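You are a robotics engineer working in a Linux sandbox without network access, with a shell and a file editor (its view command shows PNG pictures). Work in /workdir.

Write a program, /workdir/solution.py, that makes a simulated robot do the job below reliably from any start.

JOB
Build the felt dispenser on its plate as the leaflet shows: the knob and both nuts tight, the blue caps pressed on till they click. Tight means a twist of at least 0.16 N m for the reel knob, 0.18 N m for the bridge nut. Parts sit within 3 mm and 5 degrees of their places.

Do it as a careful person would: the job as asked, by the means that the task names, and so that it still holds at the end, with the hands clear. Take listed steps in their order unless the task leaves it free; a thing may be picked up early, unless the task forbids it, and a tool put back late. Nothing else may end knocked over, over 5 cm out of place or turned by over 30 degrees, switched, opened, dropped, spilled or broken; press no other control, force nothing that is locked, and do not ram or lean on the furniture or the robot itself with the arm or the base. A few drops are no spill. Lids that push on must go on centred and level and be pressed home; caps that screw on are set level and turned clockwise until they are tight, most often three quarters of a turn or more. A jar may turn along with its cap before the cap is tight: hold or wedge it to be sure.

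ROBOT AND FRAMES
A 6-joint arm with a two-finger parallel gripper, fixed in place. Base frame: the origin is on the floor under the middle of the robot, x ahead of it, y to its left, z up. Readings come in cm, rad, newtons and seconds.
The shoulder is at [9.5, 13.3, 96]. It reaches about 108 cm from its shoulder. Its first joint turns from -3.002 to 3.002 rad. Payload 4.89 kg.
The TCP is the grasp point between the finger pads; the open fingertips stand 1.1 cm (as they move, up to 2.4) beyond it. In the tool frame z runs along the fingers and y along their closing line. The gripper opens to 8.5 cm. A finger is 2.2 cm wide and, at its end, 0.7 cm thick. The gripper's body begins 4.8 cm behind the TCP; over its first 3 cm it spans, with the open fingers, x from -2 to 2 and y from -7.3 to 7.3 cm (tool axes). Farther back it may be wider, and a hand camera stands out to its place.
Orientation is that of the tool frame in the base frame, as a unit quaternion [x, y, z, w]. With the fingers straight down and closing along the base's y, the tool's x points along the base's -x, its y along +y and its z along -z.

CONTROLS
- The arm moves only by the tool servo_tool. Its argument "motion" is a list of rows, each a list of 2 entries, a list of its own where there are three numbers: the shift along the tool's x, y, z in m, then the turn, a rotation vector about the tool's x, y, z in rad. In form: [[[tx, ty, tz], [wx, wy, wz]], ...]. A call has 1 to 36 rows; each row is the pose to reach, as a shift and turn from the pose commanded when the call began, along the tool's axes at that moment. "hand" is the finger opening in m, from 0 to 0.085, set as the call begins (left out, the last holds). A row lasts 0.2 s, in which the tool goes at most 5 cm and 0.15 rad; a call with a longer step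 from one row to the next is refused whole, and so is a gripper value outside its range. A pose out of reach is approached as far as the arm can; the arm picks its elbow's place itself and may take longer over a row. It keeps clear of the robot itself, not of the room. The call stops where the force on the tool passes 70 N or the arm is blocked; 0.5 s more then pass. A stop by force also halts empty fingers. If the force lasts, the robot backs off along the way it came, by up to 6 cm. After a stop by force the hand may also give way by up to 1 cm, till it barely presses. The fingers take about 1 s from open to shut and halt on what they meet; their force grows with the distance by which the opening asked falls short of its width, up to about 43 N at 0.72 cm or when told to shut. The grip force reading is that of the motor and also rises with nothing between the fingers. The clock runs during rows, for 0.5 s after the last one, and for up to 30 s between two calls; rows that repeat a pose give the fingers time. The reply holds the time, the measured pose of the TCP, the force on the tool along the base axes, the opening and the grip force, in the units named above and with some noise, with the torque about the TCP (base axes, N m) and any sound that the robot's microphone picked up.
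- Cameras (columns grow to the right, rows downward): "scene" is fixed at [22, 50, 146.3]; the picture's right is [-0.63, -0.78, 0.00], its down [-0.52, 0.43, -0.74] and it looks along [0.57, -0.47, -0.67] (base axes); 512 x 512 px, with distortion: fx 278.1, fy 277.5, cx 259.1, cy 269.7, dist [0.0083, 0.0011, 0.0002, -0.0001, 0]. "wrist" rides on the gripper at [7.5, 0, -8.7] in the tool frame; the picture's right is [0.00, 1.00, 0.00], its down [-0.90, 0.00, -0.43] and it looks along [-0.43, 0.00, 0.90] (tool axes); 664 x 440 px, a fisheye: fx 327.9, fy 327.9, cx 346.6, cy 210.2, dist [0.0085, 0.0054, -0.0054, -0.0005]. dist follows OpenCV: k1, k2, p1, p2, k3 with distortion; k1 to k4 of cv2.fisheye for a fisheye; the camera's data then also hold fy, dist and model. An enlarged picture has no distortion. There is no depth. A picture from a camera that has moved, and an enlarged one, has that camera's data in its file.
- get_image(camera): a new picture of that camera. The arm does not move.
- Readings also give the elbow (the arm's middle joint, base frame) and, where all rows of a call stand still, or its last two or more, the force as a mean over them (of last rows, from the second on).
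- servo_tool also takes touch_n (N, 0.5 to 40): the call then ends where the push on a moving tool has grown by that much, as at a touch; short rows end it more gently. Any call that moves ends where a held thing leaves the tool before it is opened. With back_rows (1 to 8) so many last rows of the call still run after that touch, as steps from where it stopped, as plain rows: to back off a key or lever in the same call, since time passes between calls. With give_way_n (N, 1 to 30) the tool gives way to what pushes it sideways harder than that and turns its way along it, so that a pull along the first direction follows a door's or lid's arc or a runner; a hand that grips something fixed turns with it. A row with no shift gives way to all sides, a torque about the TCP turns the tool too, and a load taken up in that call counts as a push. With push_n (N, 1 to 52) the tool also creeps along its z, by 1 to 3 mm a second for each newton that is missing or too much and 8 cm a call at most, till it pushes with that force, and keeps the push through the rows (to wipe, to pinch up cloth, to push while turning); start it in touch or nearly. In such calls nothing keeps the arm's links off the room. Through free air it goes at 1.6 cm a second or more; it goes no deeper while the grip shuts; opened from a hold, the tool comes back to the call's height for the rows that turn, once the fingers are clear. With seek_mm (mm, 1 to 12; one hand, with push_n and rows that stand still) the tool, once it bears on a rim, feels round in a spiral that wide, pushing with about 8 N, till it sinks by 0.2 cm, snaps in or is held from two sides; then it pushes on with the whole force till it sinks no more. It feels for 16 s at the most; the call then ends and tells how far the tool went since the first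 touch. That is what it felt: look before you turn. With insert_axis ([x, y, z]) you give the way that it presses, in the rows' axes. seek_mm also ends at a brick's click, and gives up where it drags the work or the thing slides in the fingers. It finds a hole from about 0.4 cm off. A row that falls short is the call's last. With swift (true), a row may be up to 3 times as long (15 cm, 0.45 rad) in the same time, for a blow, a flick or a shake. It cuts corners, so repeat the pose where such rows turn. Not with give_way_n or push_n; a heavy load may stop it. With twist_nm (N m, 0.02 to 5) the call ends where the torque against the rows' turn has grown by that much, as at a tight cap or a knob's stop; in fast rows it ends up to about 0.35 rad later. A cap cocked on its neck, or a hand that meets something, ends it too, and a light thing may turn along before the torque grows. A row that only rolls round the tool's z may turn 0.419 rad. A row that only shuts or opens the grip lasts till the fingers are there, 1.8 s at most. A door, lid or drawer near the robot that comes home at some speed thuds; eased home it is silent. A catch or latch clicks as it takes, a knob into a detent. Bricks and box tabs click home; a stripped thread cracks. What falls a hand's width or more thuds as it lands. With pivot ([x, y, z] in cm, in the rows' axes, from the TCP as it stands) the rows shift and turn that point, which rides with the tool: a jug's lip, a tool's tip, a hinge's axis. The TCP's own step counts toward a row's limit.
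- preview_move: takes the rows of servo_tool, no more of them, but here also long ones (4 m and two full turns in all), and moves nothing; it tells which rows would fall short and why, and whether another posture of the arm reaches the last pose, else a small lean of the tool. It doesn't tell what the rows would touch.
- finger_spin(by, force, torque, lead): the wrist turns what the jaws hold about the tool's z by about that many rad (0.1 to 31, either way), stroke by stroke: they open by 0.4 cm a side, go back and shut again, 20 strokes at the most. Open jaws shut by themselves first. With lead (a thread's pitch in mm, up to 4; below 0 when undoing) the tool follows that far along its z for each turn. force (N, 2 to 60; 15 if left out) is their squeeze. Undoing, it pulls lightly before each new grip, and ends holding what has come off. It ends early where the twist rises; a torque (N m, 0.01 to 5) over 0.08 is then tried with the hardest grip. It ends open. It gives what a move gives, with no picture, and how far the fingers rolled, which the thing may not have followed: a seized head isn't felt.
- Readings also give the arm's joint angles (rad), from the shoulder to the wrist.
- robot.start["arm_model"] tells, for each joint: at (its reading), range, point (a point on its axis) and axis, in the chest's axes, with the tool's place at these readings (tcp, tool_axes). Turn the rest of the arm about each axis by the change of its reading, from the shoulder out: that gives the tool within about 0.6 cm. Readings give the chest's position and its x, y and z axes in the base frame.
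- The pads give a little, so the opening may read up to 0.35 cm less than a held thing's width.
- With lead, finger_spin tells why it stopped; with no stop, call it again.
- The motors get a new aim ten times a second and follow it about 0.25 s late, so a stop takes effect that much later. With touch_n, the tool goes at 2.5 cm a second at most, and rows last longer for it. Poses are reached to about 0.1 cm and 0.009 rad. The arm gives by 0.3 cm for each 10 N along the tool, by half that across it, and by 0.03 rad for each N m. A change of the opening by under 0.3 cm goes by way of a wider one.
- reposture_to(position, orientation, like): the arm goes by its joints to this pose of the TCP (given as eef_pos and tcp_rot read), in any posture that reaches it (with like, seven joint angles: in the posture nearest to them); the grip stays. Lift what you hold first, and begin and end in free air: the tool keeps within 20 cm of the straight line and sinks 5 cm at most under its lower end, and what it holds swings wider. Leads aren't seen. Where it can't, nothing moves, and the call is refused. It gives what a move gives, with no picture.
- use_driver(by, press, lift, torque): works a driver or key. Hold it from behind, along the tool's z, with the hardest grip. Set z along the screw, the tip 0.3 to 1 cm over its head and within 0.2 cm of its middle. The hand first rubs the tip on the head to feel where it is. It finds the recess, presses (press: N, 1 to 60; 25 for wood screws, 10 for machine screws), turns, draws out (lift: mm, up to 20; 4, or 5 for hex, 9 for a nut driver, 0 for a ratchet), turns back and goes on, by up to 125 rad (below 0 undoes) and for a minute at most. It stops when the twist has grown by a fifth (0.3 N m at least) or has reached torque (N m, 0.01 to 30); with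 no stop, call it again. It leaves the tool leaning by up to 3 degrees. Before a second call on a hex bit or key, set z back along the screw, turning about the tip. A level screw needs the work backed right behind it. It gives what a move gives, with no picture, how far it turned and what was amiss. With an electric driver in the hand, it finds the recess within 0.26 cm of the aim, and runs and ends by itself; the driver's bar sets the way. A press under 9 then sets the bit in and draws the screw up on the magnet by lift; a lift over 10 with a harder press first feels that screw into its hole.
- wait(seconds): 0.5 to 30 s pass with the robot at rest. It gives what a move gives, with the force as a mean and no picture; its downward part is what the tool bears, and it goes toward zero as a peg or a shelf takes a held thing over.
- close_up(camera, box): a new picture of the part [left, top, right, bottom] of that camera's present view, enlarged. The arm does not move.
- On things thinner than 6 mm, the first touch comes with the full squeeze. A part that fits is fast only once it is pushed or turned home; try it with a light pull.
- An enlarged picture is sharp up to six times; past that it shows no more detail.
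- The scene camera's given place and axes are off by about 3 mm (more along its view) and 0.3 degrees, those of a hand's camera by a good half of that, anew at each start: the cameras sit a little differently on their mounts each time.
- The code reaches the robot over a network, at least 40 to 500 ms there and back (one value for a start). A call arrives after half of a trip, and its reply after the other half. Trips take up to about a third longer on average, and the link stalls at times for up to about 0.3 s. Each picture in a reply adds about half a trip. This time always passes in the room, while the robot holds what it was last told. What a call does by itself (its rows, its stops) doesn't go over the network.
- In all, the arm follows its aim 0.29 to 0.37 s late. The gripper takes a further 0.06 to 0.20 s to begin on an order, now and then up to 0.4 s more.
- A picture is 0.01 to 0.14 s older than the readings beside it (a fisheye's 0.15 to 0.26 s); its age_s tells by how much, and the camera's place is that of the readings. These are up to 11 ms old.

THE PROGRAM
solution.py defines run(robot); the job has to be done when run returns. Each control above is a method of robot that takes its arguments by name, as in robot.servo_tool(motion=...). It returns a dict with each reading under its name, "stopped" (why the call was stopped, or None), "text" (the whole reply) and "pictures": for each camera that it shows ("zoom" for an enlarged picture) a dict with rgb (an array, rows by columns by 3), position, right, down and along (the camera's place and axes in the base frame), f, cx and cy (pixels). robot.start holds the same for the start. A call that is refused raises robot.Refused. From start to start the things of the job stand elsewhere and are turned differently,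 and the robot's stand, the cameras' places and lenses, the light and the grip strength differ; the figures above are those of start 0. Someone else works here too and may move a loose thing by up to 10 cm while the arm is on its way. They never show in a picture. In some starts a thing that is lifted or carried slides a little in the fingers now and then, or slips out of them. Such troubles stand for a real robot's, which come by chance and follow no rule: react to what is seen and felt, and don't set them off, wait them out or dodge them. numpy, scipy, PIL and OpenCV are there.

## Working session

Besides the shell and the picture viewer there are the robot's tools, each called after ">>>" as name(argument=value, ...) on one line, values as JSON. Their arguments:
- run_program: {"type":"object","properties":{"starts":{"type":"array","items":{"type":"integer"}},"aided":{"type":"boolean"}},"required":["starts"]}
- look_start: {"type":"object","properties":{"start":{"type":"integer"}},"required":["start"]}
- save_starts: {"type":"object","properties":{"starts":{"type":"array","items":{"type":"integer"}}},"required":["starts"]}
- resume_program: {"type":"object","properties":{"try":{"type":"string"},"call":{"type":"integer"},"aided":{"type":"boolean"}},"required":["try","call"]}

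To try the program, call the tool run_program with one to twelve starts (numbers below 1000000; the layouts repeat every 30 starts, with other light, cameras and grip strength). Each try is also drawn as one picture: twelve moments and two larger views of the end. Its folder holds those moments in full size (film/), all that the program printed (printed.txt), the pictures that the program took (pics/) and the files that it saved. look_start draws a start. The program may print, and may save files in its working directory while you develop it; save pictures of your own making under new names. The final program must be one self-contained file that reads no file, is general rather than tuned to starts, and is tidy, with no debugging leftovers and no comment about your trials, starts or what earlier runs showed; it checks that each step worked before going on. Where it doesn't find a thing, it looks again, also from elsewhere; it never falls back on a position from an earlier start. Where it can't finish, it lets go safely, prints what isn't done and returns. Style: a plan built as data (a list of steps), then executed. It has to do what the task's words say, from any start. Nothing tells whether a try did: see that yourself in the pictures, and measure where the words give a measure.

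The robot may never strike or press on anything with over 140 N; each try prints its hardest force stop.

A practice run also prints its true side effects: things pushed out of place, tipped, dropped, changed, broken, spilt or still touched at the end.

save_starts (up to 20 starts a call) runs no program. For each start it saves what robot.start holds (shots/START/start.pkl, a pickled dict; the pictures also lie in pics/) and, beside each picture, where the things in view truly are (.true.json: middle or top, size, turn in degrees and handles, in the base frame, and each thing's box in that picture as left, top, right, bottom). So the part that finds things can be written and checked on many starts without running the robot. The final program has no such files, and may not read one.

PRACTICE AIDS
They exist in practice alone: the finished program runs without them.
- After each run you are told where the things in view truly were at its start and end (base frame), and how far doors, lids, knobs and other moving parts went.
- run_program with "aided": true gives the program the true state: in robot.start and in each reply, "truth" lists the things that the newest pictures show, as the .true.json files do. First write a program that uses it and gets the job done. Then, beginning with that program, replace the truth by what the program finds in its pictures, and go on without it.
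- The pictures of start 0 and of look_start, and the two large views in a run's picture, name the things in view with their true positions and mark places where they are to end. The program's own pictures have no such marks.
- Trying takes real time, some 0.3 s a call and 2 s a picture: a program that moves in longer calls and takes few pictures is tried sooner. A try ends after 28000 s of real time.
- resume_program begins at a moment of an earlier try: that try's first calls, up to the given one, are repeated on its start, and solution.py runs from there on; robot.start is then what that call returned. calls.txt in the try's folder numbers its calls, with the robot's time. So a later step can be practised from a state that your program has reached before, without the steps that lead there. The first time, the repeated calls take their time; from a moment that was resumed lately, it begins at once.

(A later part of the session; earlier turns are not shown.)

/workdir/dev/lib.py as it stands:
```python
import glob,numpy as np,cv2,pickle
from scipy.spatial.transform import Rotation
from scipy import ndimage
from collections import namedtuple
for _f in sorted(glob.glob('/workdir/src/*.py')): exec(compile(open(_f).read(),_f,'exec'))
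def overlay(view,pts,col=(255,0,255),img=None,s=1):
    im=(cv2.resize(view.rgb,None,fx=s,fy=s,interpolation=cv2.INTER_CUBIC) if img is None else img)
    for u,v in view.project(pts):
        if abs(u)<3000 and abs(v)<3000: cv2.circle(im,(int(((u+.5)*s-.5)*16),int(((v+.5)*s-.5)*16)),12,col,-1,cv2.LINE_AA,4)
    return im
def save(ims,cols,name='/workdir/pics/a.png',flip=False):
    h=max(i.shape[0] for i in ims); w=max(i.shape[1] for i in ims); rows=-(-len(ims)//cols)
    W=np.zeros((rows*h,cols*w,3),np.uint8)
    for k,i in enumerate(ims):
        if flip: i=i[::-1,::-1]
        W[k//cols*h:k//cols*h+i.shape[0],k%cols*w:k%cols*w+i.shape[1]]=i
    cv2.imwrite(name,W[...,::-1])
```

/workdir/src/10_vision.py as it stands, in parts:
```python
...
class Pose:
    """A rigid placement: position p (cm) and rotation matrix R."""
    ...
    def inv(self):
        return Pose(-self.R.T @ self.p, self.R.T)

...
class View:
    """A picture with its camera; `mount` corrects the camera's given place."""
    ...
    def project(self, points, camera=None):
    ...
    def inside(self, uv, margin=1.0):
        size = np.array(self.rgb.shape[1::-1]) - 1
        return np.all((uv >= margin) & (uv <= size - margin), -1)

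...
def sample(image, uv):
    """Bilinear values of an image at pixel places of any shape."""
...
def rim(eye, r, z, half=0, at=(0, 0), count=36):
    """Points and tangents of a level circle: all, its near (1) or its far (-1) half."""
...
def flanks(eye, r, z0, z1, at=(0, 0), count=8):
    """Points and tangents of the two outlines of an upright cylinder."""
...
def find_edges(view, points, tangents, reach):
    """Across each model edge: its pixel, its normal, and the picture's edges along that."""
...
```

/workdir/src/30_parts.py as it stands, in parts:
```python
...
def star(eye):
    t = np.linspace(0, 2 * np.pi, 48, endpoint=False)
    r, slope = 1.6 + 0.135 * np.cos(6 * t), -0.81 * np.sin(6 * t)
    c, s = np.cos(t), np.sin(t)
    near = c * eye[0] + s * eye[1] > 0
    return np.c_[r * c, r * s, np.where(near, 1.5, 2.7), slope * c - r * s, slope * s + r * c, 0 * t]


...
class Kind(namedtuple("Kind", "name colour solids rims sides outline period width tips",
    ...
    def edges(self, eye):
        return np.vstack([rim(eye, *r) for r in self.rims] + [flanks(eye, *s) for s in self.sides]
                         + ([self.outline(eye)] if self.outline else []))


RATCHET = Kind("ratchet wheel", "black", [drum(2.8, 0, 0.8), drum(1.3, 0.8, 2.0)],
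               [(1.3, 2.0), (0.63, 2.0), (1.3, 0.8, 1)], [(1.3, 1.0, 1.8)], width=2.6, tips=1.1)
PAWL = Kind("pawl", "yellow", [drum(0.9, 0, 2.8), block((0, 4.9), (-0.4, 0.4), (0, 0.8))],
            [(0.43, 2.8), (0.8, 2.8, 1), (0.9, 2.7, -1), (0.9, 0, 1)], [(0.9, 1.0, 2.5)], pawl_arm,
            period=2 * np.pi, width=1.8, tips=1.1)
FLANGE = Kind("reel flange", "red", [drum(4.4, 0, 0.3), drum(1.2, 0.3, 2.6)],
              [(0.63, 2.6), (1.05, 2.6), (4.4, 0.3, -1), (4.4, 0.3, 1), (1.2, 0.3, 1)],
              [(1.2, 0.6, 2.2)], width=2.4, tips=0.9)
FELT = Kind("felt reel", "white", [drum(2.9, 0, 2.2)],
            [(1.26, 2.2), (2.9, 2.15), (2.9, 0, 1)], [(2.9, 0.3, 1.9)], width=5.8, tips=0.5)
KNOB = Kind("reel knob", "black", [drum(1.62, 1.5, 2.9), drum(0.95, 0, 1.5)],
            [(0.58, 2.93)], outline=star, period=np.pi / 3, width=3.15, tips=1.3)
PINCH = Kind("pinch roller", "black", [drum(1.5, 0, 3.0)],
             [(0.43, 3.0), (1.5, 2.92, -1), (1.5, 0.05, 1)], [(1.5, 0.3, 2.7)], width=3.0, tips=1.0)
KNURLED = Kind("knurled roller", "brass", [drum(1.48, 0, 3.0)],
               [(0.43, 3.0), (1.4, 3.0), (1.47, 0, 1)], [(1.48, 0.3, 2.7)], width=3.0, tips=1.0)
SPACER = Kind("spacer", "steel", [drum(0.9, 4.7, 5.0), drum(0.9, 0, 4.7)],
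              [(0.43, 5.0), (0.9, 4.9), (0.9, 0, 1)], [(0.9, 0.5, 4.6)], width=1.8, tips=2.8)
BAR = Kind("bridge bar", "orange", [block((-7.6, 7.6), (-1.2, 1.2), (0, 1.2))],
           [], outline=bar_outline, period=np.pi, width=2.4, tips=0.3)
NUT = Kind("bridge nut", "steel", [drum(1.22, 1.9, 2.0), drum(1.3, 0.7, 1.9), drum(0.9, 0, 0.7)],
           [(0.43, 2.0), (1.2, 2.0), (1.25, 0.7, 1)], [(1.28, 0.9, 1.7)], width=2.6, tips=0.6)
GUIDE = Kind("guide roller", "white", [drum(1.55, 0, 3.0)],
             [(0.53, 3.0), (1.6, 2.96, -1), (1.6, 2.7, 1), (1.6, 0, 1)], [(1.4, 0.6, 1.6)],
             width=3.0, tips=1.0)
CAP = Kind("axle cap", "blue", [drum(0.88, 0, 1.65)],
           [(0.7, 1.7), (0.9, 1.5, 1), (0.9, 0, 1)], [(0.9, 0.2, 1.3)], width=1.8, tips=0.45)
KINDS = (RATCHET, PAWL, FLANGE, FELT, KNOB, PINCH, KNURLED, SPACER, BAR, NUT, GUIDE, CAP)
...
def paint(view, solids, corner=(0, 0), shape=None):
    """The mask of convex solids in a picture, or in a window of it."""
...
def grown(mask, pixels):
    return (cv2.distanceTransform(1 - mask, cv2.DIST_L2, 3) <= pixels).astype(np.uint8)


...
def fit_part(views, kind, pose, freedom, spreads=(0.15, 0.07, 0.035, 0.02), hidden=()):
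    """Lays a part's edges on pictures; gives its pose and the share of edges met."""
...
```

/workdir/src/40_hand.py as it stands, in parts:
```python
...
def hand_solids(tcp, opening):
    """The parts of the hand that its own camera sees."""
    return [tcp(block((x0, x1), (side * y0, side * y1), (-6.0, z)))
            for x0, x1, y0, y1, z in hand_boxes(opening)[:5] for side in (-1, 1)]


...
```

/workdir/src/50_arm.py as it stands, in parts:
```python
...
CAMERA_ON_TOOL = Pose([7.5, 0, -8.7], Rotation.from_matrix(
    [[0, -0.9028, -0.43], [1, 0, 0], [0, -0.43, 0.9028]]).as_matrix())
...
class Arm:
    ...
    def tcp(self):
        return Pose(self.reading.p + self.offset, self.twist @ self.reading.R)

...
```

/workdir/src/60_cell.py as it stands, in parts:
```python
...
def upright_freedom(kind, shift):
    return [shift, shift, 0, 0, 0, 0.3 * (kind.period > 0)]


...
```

```bash
cd /workdir && sed -n '144,149p;273,277p' runs/011_start2/calls.txt; cat > dev/k1.py <<'EOF'
exec(open('/workdir/dev/lib.py').read())
K=pickle.load(open('/workdir/runs/011_start2/kept.pkl','rb'))
ims=[]
for k in K:
    _,name,pic,p,R,op,mp,mR=k
    if name in('reel knob','spacer'):
        kind=[x for x in KINDS if x.name==name][0]
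        v=View(pic,Pose(mp,mR)); tcp=v.given*CAMERA_ON_TOOL.inv(); pose=tcp*Pose(p,R)
        pose,sh=fit_part([v],kind,pose,upright_freedom(kind,.3),hidden=hand_solids(tcp,op+.1))
        e=kind.edges(pose.inv()(v.camera.p))
        print(name,v.rgb.shape,sh)
        ims.append(cv2.resize(overlay(v,pose(e[:,:3])),(600,600)))
        if len(ims)==1: ims.append(cv2.resize((255*(v.rgb/255.)**.5).astype(np.uint8),(600,600)))
save(ims[:6],3)
EOF
python3 dev/k1.py
```

```text
144 205.2 s servo_tool
145 206.8 s servo_tool
146 273.8 s finger_spin
147 339.4 s finger_spin
148 374.4 s finger_spin
149 375.9 s servo_tool
273 543.5 s servo_tool
274 607.5 s finger_spin
275 669.2 s finger_spin
276 731.8 s finger_spin
277 733.3 s servo_tool
reel knob (664, 664, 3) 0.5903752459738898
reel knob (664, 664, 3) 0.5123627507668752
spacer (664, 664, 3) 0.5875964310112715
spacer (664, 664, 3) 0.49915913094233705
spacer (664, 664, 3) 0.6345662921165584
spacer (664, 664, 3) 0.5221359884286634
```

View /workdir/pics/a.png

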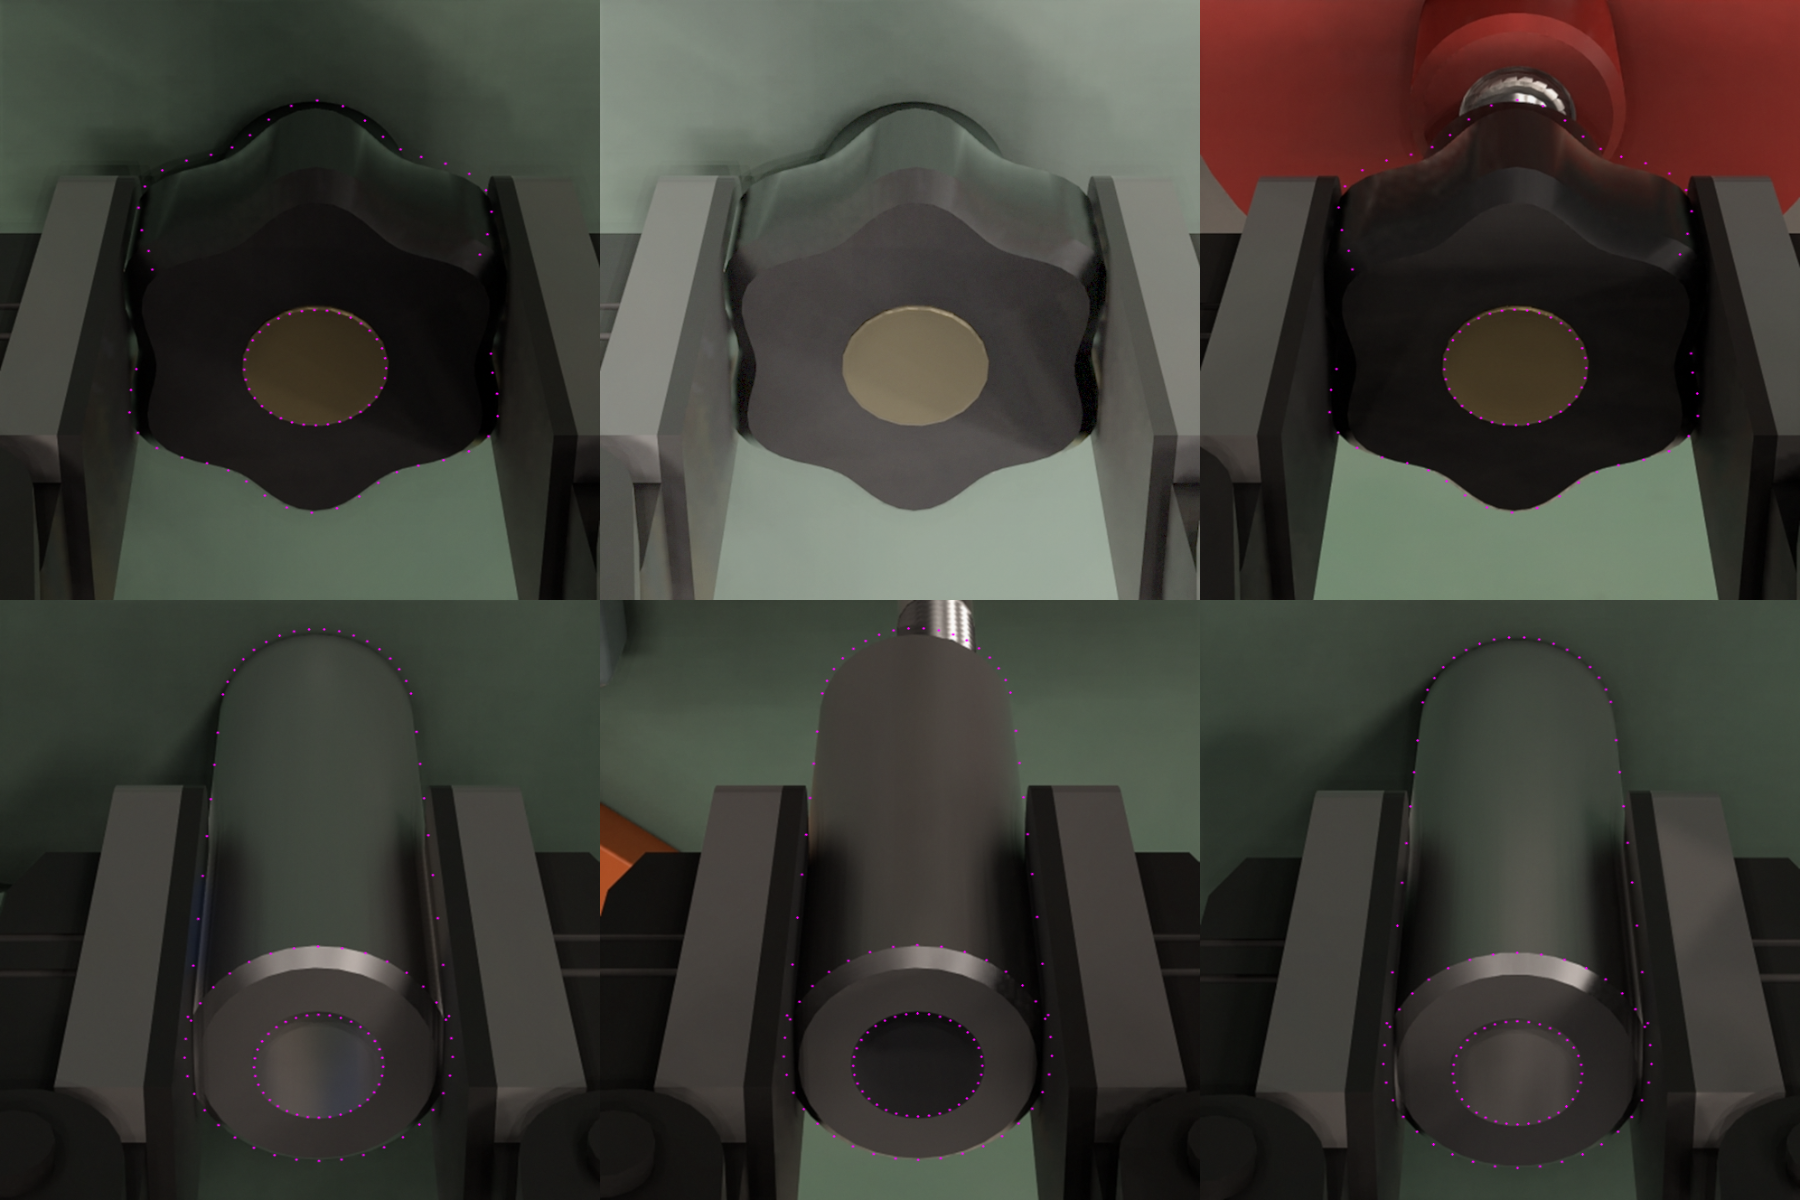

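```bash
cd /workdir && cat > dev/k2.py <<'EOF'
exec(open('/workdir/dev/lib.py').read())
import sys
K=pickle.load(open('/workdir/runs/011_start2/kept.pkl','rb'))
def strength(v,pose,e,mask):
    uv=v.project(pose(e[:,:3])); ok=v.inside(uv,5)&(sample(mask,uv)==0)
    e=e[ok]
    if len(e)<4: return 0
    _,n,pl,w=find_edges(v,pose(e[:,:3]),e[:,3:]@pose.R.T,4)
    return (w*np.exp(-.5*(pl/1.3)**2)).max(1).mean()
for kind in KINDS:
    if kind is BAR: continue
    data=[]
    for k in K:
        _,name,pic,p,R,op,mp,mR=k
        if name!=kind.name: continue
        v=View(pic,Pose(mp,mR)); tcp=v.given*CAMERA_ON_TOOL.inv(); pose=tcp*Pose(p,R)
        hid=hand_solids(tcp,op+.1)
        k1=kind._replace(rims=kind.rims[:1] if kind is not RATCHET else kind.rims[1:2],sides=(),outline=None)
        pose,sh=fit_part([v],k1,pose,[.3,.3,0,0,0,0],hidden=hid)
        data.append((v,pose,grown(paint(v,hid),3),sh))
    if kind is SPACER: data=data[:3]
    print(kind.name,[round(d[3],2) for d in data])
    for r in kind.rims:
        for half in ([r[2]] if len(r)>2 else [1,-1]):
            res=[]
            for dr in np.arange(-.16,.161,.02):
                for dz in np.arange(-.24,.241,.03):
                    res.append((np.mean([strength(v,pose,rim(pose.inv()(v.camera.p),r[0]+dr,r[1]+dz,half),m) for v,pose,m,_ in data]),round(r[0]+dr,2),round(r[1]+dz,2)))
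            now=[x for x in res if abs(x[1]-r[0])<.006 and abs(x[2]-r[1])<.006]
            res.sort(reverse=True)
            print('  ',r,half,'now %.2f'%now[0][0],' best',[(round(float(a),2),float(b),float(c)) for a,b,c in res[:4]])
    for s in kind.sides:
        res=[(round(float(np.mean([strength(v,pose,flanks(pose.inv()(v.camera.p),s[0]+dr,s[1],s[2]),m) for v,pose,m,_ in data])),2),round(float(s[0]+dr),2)) for dr in np.arange(-.1,.101,.02)]
        print('   side',s,sorted(res)[::-1][:2])
EOF
python3 dev/k2.py
```

```text
ratchet wheel [0.97, 0.91]
   (1.3, 2.0) 1 now 0.84  best [(0.93, 1.28, 1.97), (0.89, 1.3, 2.03), (0.87, 1.32, 2.06), (0.84, 1.3, 2.0)]
   (1.3, 2.0) -1 now 0.53  best [(0.56, 1.32, 1.94), (0.56, 1.3, 1.97), (0.55, 1.28, 2.0), (0.54, 1.34, 1.91)]
   (0.63, 2.0) 1 now 0.87  best [(0.87, 0.63, 2.0), (0.82, 0.65, 2.03), (0.74, 0.63, 1.97), (0.73, 0.61, 1.94)]
   (0.63, 2.0) -1 now 0.88  best [(0.88, 0.63, 2.0), (0.84, 0.65, 1.97), (0.81, 0.61, 2.03), (0.71, 0.67, 1.94)]
   (1.3, 0.8, 1) 1 now 0.63  best [(0.78, 1.3, 0.83), (0.73, 1.28, 0.77), (0.72, 1.28, 0.8), (0.67, 1.3, 0.86)]
   side (1.3, 1.0, 1.8) [(0.51, 1.3), (0.49, 1.26)]
pawl [1.0, 1.0]
   (0.43, 2.8) 1 now 0.88  best [(0.93, 0.45, 2.83), (0.9, 0.47, 2.86), (0.88, 0.43, 2.8), (0.88, 0.45, 2.8)]
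   (0.43, 2.8) -1 now 0.90  best [(0.94, 0.45, 2.77), (0.91, 0.45, 2.8), (0.9, 0.47, 2.74), (0.9, 0.43, 2.8)]
   (0.8, 2.8, 1) 1 now 0.86  best [(0.92, 0.88, 2.65), (0.9, 0.9, 2.68), (0.89, 0.94, 2.77), (0.88, 0.96, 2.8)]
   (0.9, 2.7, -1) -1 now 0.57  best [(0.92, 0.92, 2.64), (0.92, 0.9, 2.67), (0.91, 0.94, 2.61), (0.9, 0.88, 2.7)]
   (0.9, 0, 1) 1 now 0.49  best [(0.6, 0.88, 0.0), (0.6, 0.92, 0.09), (0.59, 0.9, 0.06), (0.58, 0.9, 0.03)]
   side (0.9, 1.0, 2.5) [(0.71, 0.86), (0.71, 0.84)]
reel flange [1.0, 0.97, 1.0, 0.95]
   (0.63, 2.6) 1 now 0.98  best [(0.98, 0.63, 2.6), (0.95, 0.65, 2.63), (0.91, 0.61, 2.57), (0.87, 0.65, 2.66)]
   (0.63, 2.6) -1 now 0.90  best [(0.9, 0.63, 2.6), (0.88, 0.61, 2.63), (0.87, 0.65, 2.57), (0.82, 0.59, 2.66)]
   (1.05, 2.6) 1 now 0.80  best [(0.97, 1.21, 2.48), (0.95, 1.19, 2.45), (0.91, 1.17, 2.39), (0.9, 1.19, 2.42)]
   (1.05, 2.6) -1 now 0.64  best [(0.95, 1.13, 2.54), (0.93, 1.15, 2.51), (0.9, 1.05, 2.57), (0.9, 1.11, 2.57)]
   (4.4, 0.3, -1) -1 now 0.95  best [(0.97, 4.38, 0.33), (0.95, 4.36, 0.36), (0.95, 4.4, 0.3), (0.9, 4.34, 0.36)]
   (4.4, 0.3, 1) 1 now 0.60  best [(0.82, 4.38, 0.24), (0.82, 4.38, 0.21), (0.81, 4.38, 0.27), (0.79, 4.38, 0.3)]
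   (1.2, 0.3, 1) 1 now 0.40  best [(0.83, 1.2, 0.39), (0.78, 1.22, 0.45), (0.78, 1.16, 0.3), (0.78, 1.18, 0.36)]
   side (1.2, 0.6, 2.2) [(0.55, 1.1), (0.52, 1.12)]
felt reel [0.78, 0.99]
   (1.26, 2.2) 1 now 0.89  best [(0.89, 1.26, 2.2), (0.87, 1.28, 2.23), (0.73, 1.24, 2.17), (0.69, 1.28, 2.26)]
   (1.26, 2.2) -1 now 0.72  best [(0.72, 1.26, 2.2), (0.71, 1.28, 2.17), (0.66, 1.24, 2.23), (0.61, 1.3, 2.14)]
   (2.9, 2.15) 1 now 0.96  best [(0.96, 2.9, 2.15), (0.87, 2.88, 2.09), (0.87, 2.92, 2.18), (0.84, 2.92, 2.21)]
   (2.9, 2.15) -1 now 0.41  best [(0.97, 2.9, 2.12), (0.93, 2.92, 2.09), (0.86, 2.88, 2.15), (0.82, 2.96, 2.06)]
   (2.9, 0, 1) 1 now 0.72  best [(0.88, 2.9, 0.03), (0.87, 2.9, 0.06), (0.87, 2.92, 0.12), (0.87, 2.92, 0.09)]
   side (2.9, 0.3, 1.9) [(0.79, 2.9), (0.6, 2.92)]
reel knob [0.73, 0.71]
   (0.58, 2.93) 1 now 0.42  best [(0.95, 0.6, 2.9), (0.81, 0.58, 2.87), (0.72, 0.62, 2.93), (0.63, 0.56, 2.84)]
   (0.58, 2.93) -1 now 0.86  best [(0.93, 0.6, 2.9), (0.86, 0.58, 2.93), (0.81, 0.62, 2.87), (0.72, 0.56, 2.96)]
pinch roller [0.99, 1.0]
   (0.43, 3.0) 1 now 0.82  best [(0.87, 0.45, 3.03), (0.82, 0.43, 3.0), (0.62, 0.41, 2.97), (0.62, 0.47, 3.06)]
   (0.43, 3.0) -1 now 0.79  best [(0.79, 0.43, 3.0), (0.78, 0.45, 2.97), (0.69, 0.41, 3.03), (0.66, 0.39, 3.06)]
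   (1.5, 2.92, -1) -1 now 0.11  best [(0.94, 1.5, 2.89), (0.88, 1.52, 2.86), (0.82, 1.48, 2.92), (0.7, 1.54, 2.83)]
   (1.5, 0.05, 1) 1 now 0.90  best [(0.9, 1.5, 0.05), (0.81, 1.48, -0.01), (0.75, 1.48, 0.02), (0.73, 1.5, 0.08)]
   side (1.5, 0.3, 2.7) [(0.62, 1.5), (0.49, 1.52)]
knurled roller [1.0, 1.0]
   (0.43, 3.0) 1 now 0.82  best [(0.84, 0.45, 3.03), (0.82, 0.43, 3.0), (0.61, 0.43, 2.97), (0.6, 0.41, 2.97)]
   (0.43, 3.0) -1 now 0.81  best [(0.81, 0.43, 3.0), (0.79, 0.45, 2.97), (0.71, 0.41, 3.03), (0.65, 0.39, 3.06)]
   (1.4, 3.0) 1 now 0.75  best [(0.75, 1.4, 3.0), (0.7, 1.38, 2.97), (0.68, 1.42, 3.03), (0.53, 1.36, 2.94)]
   (1.4, 3.0) -1 now 0.95  best [(0.95, 1.4, 3.0), (0.89, 1.42, 2.97), (0.76, 1.38, 3.03), (0.76, 1.44, 2.94)]
   (1.47, 0, 1) 1 now 0.33  best [(0.64, 1.45, 0.0), (0.61, 1.43, -0.03), (0.59, 1.47, 0.06), (0.58, 1.43, -0.06)]
   side (1.48, 0.3, 2.7) [(0.59, 1.46), (0.52, 1.5)]
spacer [0.56, 0.52, 0.6]
   (0.43, 5.0) 1 now 0.22  best [(0.5, 0.43, 4.97), (0.48, 0.45, 5.0), (0.39, 0.41, 4.94), (0.39, 0.43, 4.94)]
   (0.43, 5.0) -1 now 0.62  best [(0.62, 0.43, 5.0), (0.62, 0.45, 4.97), (0.57, 0.41, 5.03), (0.51, 0.39, 5.06)]
   (0.9, 4.9) 1 now 0.50  best [(0.54, 0.88, 4.87), (0.53, 0.94, 4.96), (0.53, 0.96, 4.99), (0.51, 0.8, 4.99)]
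   (0.9, 4.9) -1 now 0.26  best [(0.67, 0.8, 4.99), (0.62, 0.9, 4.87), (0.61, 0.92, 4.84), (0.6, 0.88, 4.9)]
   (0.9, 0, 1) 1 now 0.32  best [(0.53, 0.9, 0.12), (0.52, 0.88, 0.09), (0.52, 0.9, 0.15), (0.5, 0.92, 0.18)]
   side (0.9, 0.5, 4.6) [(0.51, 0.88), (0.48, 0.9)]
bridge nut [0.88, 0.98, 0.97, 0.98]
   (0.43, 2.0) 1 now 0.67  best [(0.77, 0.45, 2.03), (0.68, 0.43, 1.97), (0.67, 0.43, 2.0), (0.58, 0.41, 1.94)]
   (0.43, 2.0) -1 now 0.67  best [(0.71, 0.45, 1.97), (0.67, 0.43, 2.0), (0.59, 0.43, 2.03), (0.52, 0.47, 1.94)]
   (1.2, 2.0) 1 now 0.85  best [(0.85, 1.2, 2.0), (0.64, 1.22, 2.03), (0.61, 1.22, 2.06), (0.59, 1.18, 1.97)]
   (1.2, 2.0) -1 now 0.89  best [(0.89, 1.2, 2.0), (0.78, 1.22, 1.97), (0.77, 1.18, 2.03), (0.63, 1.24, 1.94)]
   (1.25, 0.7, 1) 1 now 0.37  best [(0.54, 1.27, 0.82), (0.53, 1.27, 0.79), (0.52, 1.27, 0.76), (0.5, 1.19, 0.64)]
   side (1.28, 0.9, 1.7) [(0.64, 1.26), (0.59, 1.28)]
guide roller [0.92, 1.0, 0.99, 1.0]
   (0.53, 3.0) 1 now 0.86  best [(0.86, 0.53, 3.0), (0.86, 0.55, 3.03), (0.64, 0.51, 2.97), (0.62, 0.57, 3.06)]
   (0.53, 3.0) -1 now 0.83  best [(0.83, 0.53, 3.0), (0.79, 0.55, 2.97), (0.73, 0.51, 3.03), (0.63, 0.49, 3.06)]
   (1.6, 2.96, -1) -1 now 0.26  best [(0.8, 1.6, 2.93), (0.79, 1.58, 2.96), (0.7, 1.62, 2.9), (0.7, 1.56, 2.99)]
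   (1.6, 2.7, 1) 1 now 0.56  best [(0.79, 1.58, 2.94), (0.7, 1.58, 2.67), (0.68, 1.56, 2.88), (0.68, 1.62, 2.76)]
   (1.6, 0, 1) 1 now 0.48  best [(0.91, 1.6, 0.06), (0.81, 1.58, 0.0), (0.74, 1.6, 0.03), (0.69, 1.58, 0.24)]
   side (1.4, 0.6, 1.6) [(0.81, 1.4), (0.53, 1.5)]
axle cap [0.97, 1.0, 0.99, 1.0]
   (0.7, 1.7) 1 now 0.88  best [(0.88, 0.7, 1.7), (0.7, 0.68, 1.67), (0.57, 0.72, 1.76), (0.54, 0.72, 1.73)]
   (0.7, 1.7) -1 now 0.91  best [(0.91, 0.7, 1.7), (0.78, 0.72, 1.67), (0.75, 0.68, 1.73), (0.71, 0.86, 1.55)]
   (0.9, 1.5, 1) 1 now 0.88  best [(0.88, 0.9, 1.5), (0.8, 0.88, 1.47), (0.73, 0.92, 1.53), (0.58, 0.94, 1.59)]
   (0.9, 0, 1) 1 now 0.19  best [(0.81, 0.88, 0.06), (0.77, 0.9, 0.12), (0.75, 0.9, 0.09), (0.73, 0.92, 0.15)]
   side (0.9, 0.2, 1.3) [(0.66, 0.88), (0.54, 0.92)]
```

```bash
cd /workdir && cat > dev/k3.py <<'EOF'
exec(open('/workdir/dev/k2.py').read().split('for kind in KINDS')[0])
kind=KNOB._replace(rims=[(0.6,2.9)])
data=[]
for k in K:
    _,name,pic,p,R,op,mp,mR=k
    if name!=kind.name: continue
    v=View(pic,Pose(mp,mR)); tcp=v.given*CAMERA_ON_TOOL.inv(); pose=tcp*Pose(p,R)
    hid=hand_solids(tcp,op+.1)
    pose,sh=fit_part([v],kind._replace(outline=None),pose,[.3,.3,0,0,0,0],hidden=hid)
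    data.append((v,pose,grown(paint(v,hid),3),sh))
def st(eye,r0,a,z,half,ph):
    t = np.linspace(0, 2 * np.pi, 96, endpoint=False)
    r, slope = r0 + a * np.cos(6 * (t-ph)), -6*a * np.sin(6 * (t-ph))
    c, s = np.cos(t), np.sin(t)
    near = (c * eye[0] + s * eye[1])*half > 0.3*np.hypot(*eye[:2])
    return np.c_[r * c, r * s, z+0*t, slope * c - r * s, slope * s + r * c, 0 * t][near]
for half,zs in((1,np.arange(1.3,2.0,.05)),(-1,np.arange(2.5,2.95,.04)),(1,np.arange(2.5,2.95,.04))):
    res=[]
    for r0 in np.arange(1.36,1.7,.02):
        for a in (.12,.14,.16):
            for z in zs:
              for ph in (0,.014):
                res.append((round(float(np.mean([strength(v,pose,st(pose.inv()(v.camera.p),r0,a,z,half,ph),m) for v,pose,m,_ in data])),2),round(float(r0),2),a,round(float(z),2),ph))
    print(half,sorted(res)[::-1][:6])
res=[(round(float(np.mean([strength(v,pose,rim(pose.inv()(v.camera.p),r,z,1),m) for v,pose,m,_ in data])),2),round(float(r),2),round(float(z),2)) for r in np.arange(.8,1.2,.02) for z in np.arange(0,.3,.05)]
print(sorted(res)[::-1][:5])
EOF
python3 dev/k3.py
```

```text
1 [(0.8, 1.6, 0.14, 1.65, 0), (0.76, 1.58, 0.14, 1.6, 0), (0.7, 1.62, 0.14, 1.7, 0), (0.67, 1.68, 0.14, 1.8, 0), (0.66, 1.56, 0.14, 1.55, 0), (0.65, 1.66, 0.14, 1.75, 0)]
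-1 [(0.81, 1.46, 0.12, 2.82, 0), (0.8, 1.4, 0.12, 2.9, 0), (0.76, 1.44, 0.12, 2.86, 0), (0.72, 1.5, 0.12, 2.78, 0), (0.7, 1.36, 0.12, 2.94, 0), (0.69, 1.46, 0.12, 2.82, 0.014)]
1 [(0.8, 1.44, 0.12, 2.9, 0), (0.79, 1.42, 0.12, 2.86, 0), (0.73, 1.46, 0.12, 2.94, 0), (0.67, 1.44, 0.12, 2.9, 0.014), (0.64, 1.4, 0.12, 2.82, 0), (0.6, 1.46, 0.12, 2.94, 0.014)]
[(0.82, 0.96, 0.0), (0.68, 0.98, 0.05), (0.56, 1.0, 0.1), (0.44, 1.08, 0.25), (0.44, 1.04, 0.15)]
```

```bash
cd /workdir && ls runs/011_start2/pics | head -8; ls runs/011_start2/pics | wc -l; du -sh runs/011_start2/pics runs; df -h . | tail -1; cat runs/011_start2/pics/$(ls runs/011_start2/pics | grep json | sed -n 5p); grep -n "zoom\|close_up" runs/011_start2/calls.txt | head -5
```

```text
000_scene.json
000_scene.png
000_wrist.json
000_wrist.png
003_zoom.json
003_zoom.png
005_zoom.json
005_zoom.png
214
46M	runs/011_start2/pics
372M	runs
/dev/vda        252G  2.0G   80G   3% /
{"position": [65.86, 18.17, 118.07], "right": [0.0385, 0.9992, 0.0036], "down": [0.9025, -0.0364, 0.429], "along": [0.4288, -0.0132, -0.9033], "f": 672.2, "cx": 330.8, "cy": 541.9, "age_s": 0.216}2:2 5.5 s close_up
4:4 7.9 s close_up
6:6 10.6 s close_up
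8:8 13.2 s close_up
10:10 15.9 s close_up
```

```bash
cd /workdir && python3 - <<'EOF'
import re
p='src/30_parts.py'; s=open(p).read()
rep=[
("r, slope = 1.6 + 0.135 * np.cos(6 * t), -0.81 * np.sin(6 * t)","r, slope = 1.6 + 0.14 * np.cos(6 * t), -0.84 * np.sin(6 * t)"),
("np.where(near, 1.5, 2.7)","np.where(near, 1.65, 2.65)"),
("(1.3, 0.8, 1)]","(1.3, 0.82, 1)]"),
("[(0.43, 2.8), (0.8, 2.8, 1), (0.9, 2.7, -1), (0.9, 0, 1)]","[(0.43, 2.8), (0.9, 2.68), (0.9, 0.06, 1)]"),
("[(0.63, 2.6), (1.05, 2.6), (4.4, 0.3, -1), (4.4, 0.3, 1), (1.2, 0.3, 1)]","[(0.63, 2.6), (1.2, 2.46), (4.4, 0.3, -1), (4.38, 0.25, 1), (1.2, 0.38, 1)]"),
("(2.9, 2.15), (2.9, 0, 1)]","(2.9, 2.13), (2.9, 0.05, 1)]"),
("[(0.58, 2.93)]","[(0.6, 2.9)]"),
("(1.5, 2.92, -1), (1.5, 0.05, 1)","(1.5, 2.89, -1), (1.5, 0.06, 1)"),
("(1.47, 0, 1)]","(1.46, 0.03, 1)]"),
("(0.9, 4.9), (0.9, 0, 1)]","(0.9, 4.88), (0.9, 0.12, 1)]"),
("(1.25, 0.7, 1)]","(1.27, 0.79, 1)]"),
("(1.6, 2.96, -1), (1.6, 2.7, 1), (1.6, 0, 1)]","(1.59, 2.94), (1.6, 0.06, 1)]"),
("(0.9, 1.5, 1), (0.9, 0, 1)]","(0.9, 1.5, 1), (0.9, 0.11, 1)]"),
]
for a,b in rep:
    assert s.count(a)==1,a
    s=s.replace(a,b)
open(p,'w').write(s)
EOF
cat > dev/k4.py <<'EOF'
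exec(open('/workdir/dev/lib.py').read())
K=pickle.load(open('/workdir/runs/011_start2/kept.pkl','rb'))
for k in K:
    _,name,pic,p,R,op,mp,mR=k
    kind=[x for x in KINDS if x.name==name][0]
    v=View(pic,Pose(mp,mR)); tcp=v.given*CAMERA_ON_TOOL.inv(); held=Pose(p,R)
    out=[]
    spin=.3*(kind.period>0)
    for fr in ([.3,.3,0,0,0,spin],[.3,.3,.3,0,0,spin],[.3,.3,.3,.05,.05,spin]):
        pose,sh=fit_part([v],kind,tcp*held,fr,hidden=hand_solids(tcp,op+.1)); seen=tcp.inv()*pose
        out.append('%5.2f %5.2f %5.2f %4.1f %4.1f s%.2f'%(*(seen.p-held.p),*np.degrees(Rotation.from_matrix(seen.R @ held.R.T).as_rotvec())[:2],sh))
    print('%-14s'%name,' | '.join(out))
EOF
python3 dev/k4.py; python3 dev/det.py 2>&1 | tail -20 | cut -c1-250
```

```text
ratchet wheel   0.01 -0.02  0.00 -0.0  0.0 s0.90 | -0.01 -0.02  0.03 -0.0  0.0 s0.91 | -0.00 -0.01  0.03 -0.3  0.2 s0.93
ratchet wheel   0.01 -0.03  0.00  0.0  0.0 s0.84 | -0.02 -0.02  0.04  0.0  0.0 s0.86 | -0.02 -0.02  0.05  0.0 -0.0 s0.87
pawl           -0.02 -0.04 -0.00  0.0 -0.0 s0.91 | -0.02 -0.04  0.01  0.0 -0.0 s0.91 | -0.01 -0.03  0.02 -0.3  0.4 s0.91
pawl           -0.01 -0.05 -0.00  0.0 -0.0 s0.91 |  0.00 -0.05 -0.02  0.0 -0.0 s0.91 |  0.02 -0.03 -0.02 -0.4  0.3 s0.92
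reel flange     0.05 -0.04  0.00  0.0 -0.0 s0.98 |  0.05 -0.04  0.00  0.0 -0.0 s0.98 |  0.05 -0.04  0.00  0.0 -0.1 s0.98
reel flange     0.05 -0.04  0.00 -0.0 -0.0 s0.91 |  0.04 -0.04  0.01 -0.0 -0.0 s0.92 |  0.04 -0.04  0.01 -0.0 -0.0 s0.92
felt reel      -0.14 -0.03 -0.00  0.0  0.0 s0.89 | -0.14 -0.03  0.00  0.0  0.0 s0.89 | -0.13 -0.03 -0.01  0.0  0.2 s0.89
felt reel      -0.14 -0.03 -0.00 -0.0  0.0 s0.95 | -0.14 -0.03  0.00 -0.0  0.0 s0.95 | -0.13 -0.03 -0.00 -0.0  0.2 s0.96
reel flange     0.02 -0.04  0.00 -0.0 -0.0 s0.95 |  0.01 -0.04  0.02 -0.0 -0.0 s0.96 |  0.01 -0.04  0.01 -0.0 -0.1 s0.96
reel flange     0.02 -0.04  0.00 -0.0 -0.0 s0.89 | -0.03 -0.04  0.06 -0.0 -0.0 s0.94 | -0.03 -0.04  0.06 -0.0 -0.2 s0.94
reel knob      -0.02 -0.03 -0.00 -0.0  0.0 s0.87 |  0.01 -0.03 -0.04 -0.0  0.0 s0.94 | -0.00 -0.03 -0.04  0.1 -0.2 s0.94
reel knob      -0.02 -0.03 -0.00 -0.0  0.0 s0.87 |  0.00 -0.03 -0.04 -0.0  0.0 s0.92 | -0.01 -0.03 -0.03  0.1 -0.2 s0.92
pinch roller    0.00 -0.04 -0.00  0.0  0.0 s0.97 |  0.02 -0.04 -0.01  0.0  0.0 s0.97 |  0.02 -0.04 -0.01  0.1  0.0 s0.97
pinch roller    0.00 -0.04 -0.00 -0.0 -0.0 s0.99 |  0.00 -0.04  0.00 -0.0 -0.0 s0.99 |  0.00 -0.04 -0.00 -0.0 -0.1 s0.99
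knurled roller -0.02 -0.04 -0.00  0.0  0.0 s0.93 | -0.02 -0.04 -0.01  0.0  0.0 s0.93 | -0.01 -0.05 -0.01  0.1  0.1 s0.94
knurled roller -0.02 -0.04 -0.00 -0.0 -0.0 s0.91 | -0.02 -0.04  0.00 -0.0 -0.0 s0.91 | -0.02 -0.04 -0.00 -0.1 -0.1 s0.92
spacer          0.02 -0.01  0.00  0.0 -0.0 s0.75 |  0.00 -0.02  0.02  0.0  0.0 s0.77 |  0.01 -0.03  0.03  0.2  0.1 s0.76
spacer          0.02 -0.02  0.00  0.0  0.0 s0.73 |  0.01 -0.02  0.02  0.0  0.0 s0.73 |  0.00 -0.02  0.05  0.1  0.2 s0.74
spacer         -0.02 -0.01  0.00 -0.0  0.0 s0.69 |  0.00 -0.01 -0.04 -0.0  0.0 s0.75 | -0.01 -0.01 -0.00 -0.1  0.3 s0.77
spacer         -0.22  0.02 -0.00  0.0 -0.0 s0.40 |  0.00 -0.02 -0.28  0.0  0.0 s0.75 | -0.00 -0.02 -0.26  0.1  0.2 s0.75
bridge bar      0.03 -0.02  0.00  0.0  0.0 s0.89 | -0.01 -0.02  0.08  0.0  0.0 s0.99 |  0.01 -0.01  0.04 -0.2  0.3 s0.99
bridge bar      0.01 -0.04 -0.00 -0.0 -0.0 s1.00 |  0.01 -0.04  0.00 -0.0 -0.0 s0.99 |  0.02 -0.05 -0.01  0.2  0.1 s0.99
bridge bar      0.01 -0.04 -0.00 -0.0 -0.0 s0.98 | -0.02 -0.04  0.04 -0.0 -0.0 s1.00 | -0.03 -0.03  0.06 -0.2 -0.1 s1.00
bridge nut      0.01 -0.04 -0.00 -0.0 -0.0 s0.88 |  0.02 -0.04 -0.01 -0.0 -0.0 s0.89 |  0.01 -0.03 -0.01 -0.1 -0.1 s0.91
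bridge nut      0.01 -0.04 -0.00 -0.0 -0.0 s0.92 |  0.02 -0.04 -0.01 -0.0 -0.0 s0.92 | -0.00 -0.04  0.00 -0.0 -0.3 s0.94
bridge nut      0.01 -0.04 -0.00 -0.0 -0.0 s0.93 |  0.03 -0.04 -0.03 -0.0 -0.0 s0.92 |  0.01 -0.04 -0.02 -0.0 -0.2 s0.93
bridge nut      0.01 -0.04 -0.00 -0.0 -0.0 s0.92 |  0.04 -0.04 -0.04 -0.0  0.0 s0.92 |  0.03 -0.03 -0.03 -0.3  0.0 s0.93
guide roller    0.00 -0.03  0.00 -0.0 -0.0 s0.96 |  0.01 -0.03 -0.01 -0.0 -0.0 s0.97 |  0.00 -0.03 -0.01 -0.1 -0.2 s0.97
guide roller    0.00 -0.03  0.00 -0.0 -0.0 s0.98 |  0.01 -0.03 -0.01 -0.0 -0.0 s0.98 |  0.01 -0.03 -0.01 -0.0 -0.1 s0.98
guide roller    0.00 -0.03  0.00  0.0  0.0 s0.98 |  0.00 -0.03 -0.00  0.0  0.0 s0.98 |  0.01 -0.03 -0.00  0.1  0.1 s0.99
guide roller   -0.00 -0.03  0.00  0.0  0.0 s0.97 |  0.00 -0.03 -0.00  0.0  0.0 s0.97 |  0.01 -0.03 -0.00  0.1  0.2 s0.98
axle cap       -0.01 -0.03 -0.00 -0.0  0.0 s0.96 | -0.00 -0.03 -0.00 -0.0  0.0 s0.96 |  0.00 -0.03 -0.00 -0.1  0.4 s0.95
axle cap       -0.01 -0.03 -0.00 -0.0  0.0 s0.94 | -0.02 -0.03  0.02 -0.0  0.0 s0.93 | -0.02 -0.03  0.02 -0.1  0.3 s0.94
axle cap       -0.01 -0.03 -0.00 -0.0  0.0 s0.93 | -0.02 -0.03  0.02 -0.0  0.0 s0.93 | -0.01 -0.03  0.02 -0.3  0.3 s0.95
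axle cap       -0.01 -0.04 -0.00 -0.0  0.0 s0.92 | -0.04 -0.04  0.05 -0.0  0.0 s0.95 | -0.04 -0.03  0.05 -0.0  0.2 s0.95
Traceback (most recent call last):
  File "/workdir/dev/det.py", line 33, in <module>
    save([cv2.resize(i,(440,440),interpolation=cv2.INTER_AREA) for i in [ims[j] for j in(1,2,3,4,0,7,6,5)][::1]],4,flip=True)
                                                                         ^^^
NameError: name 'ims' is not defined
```

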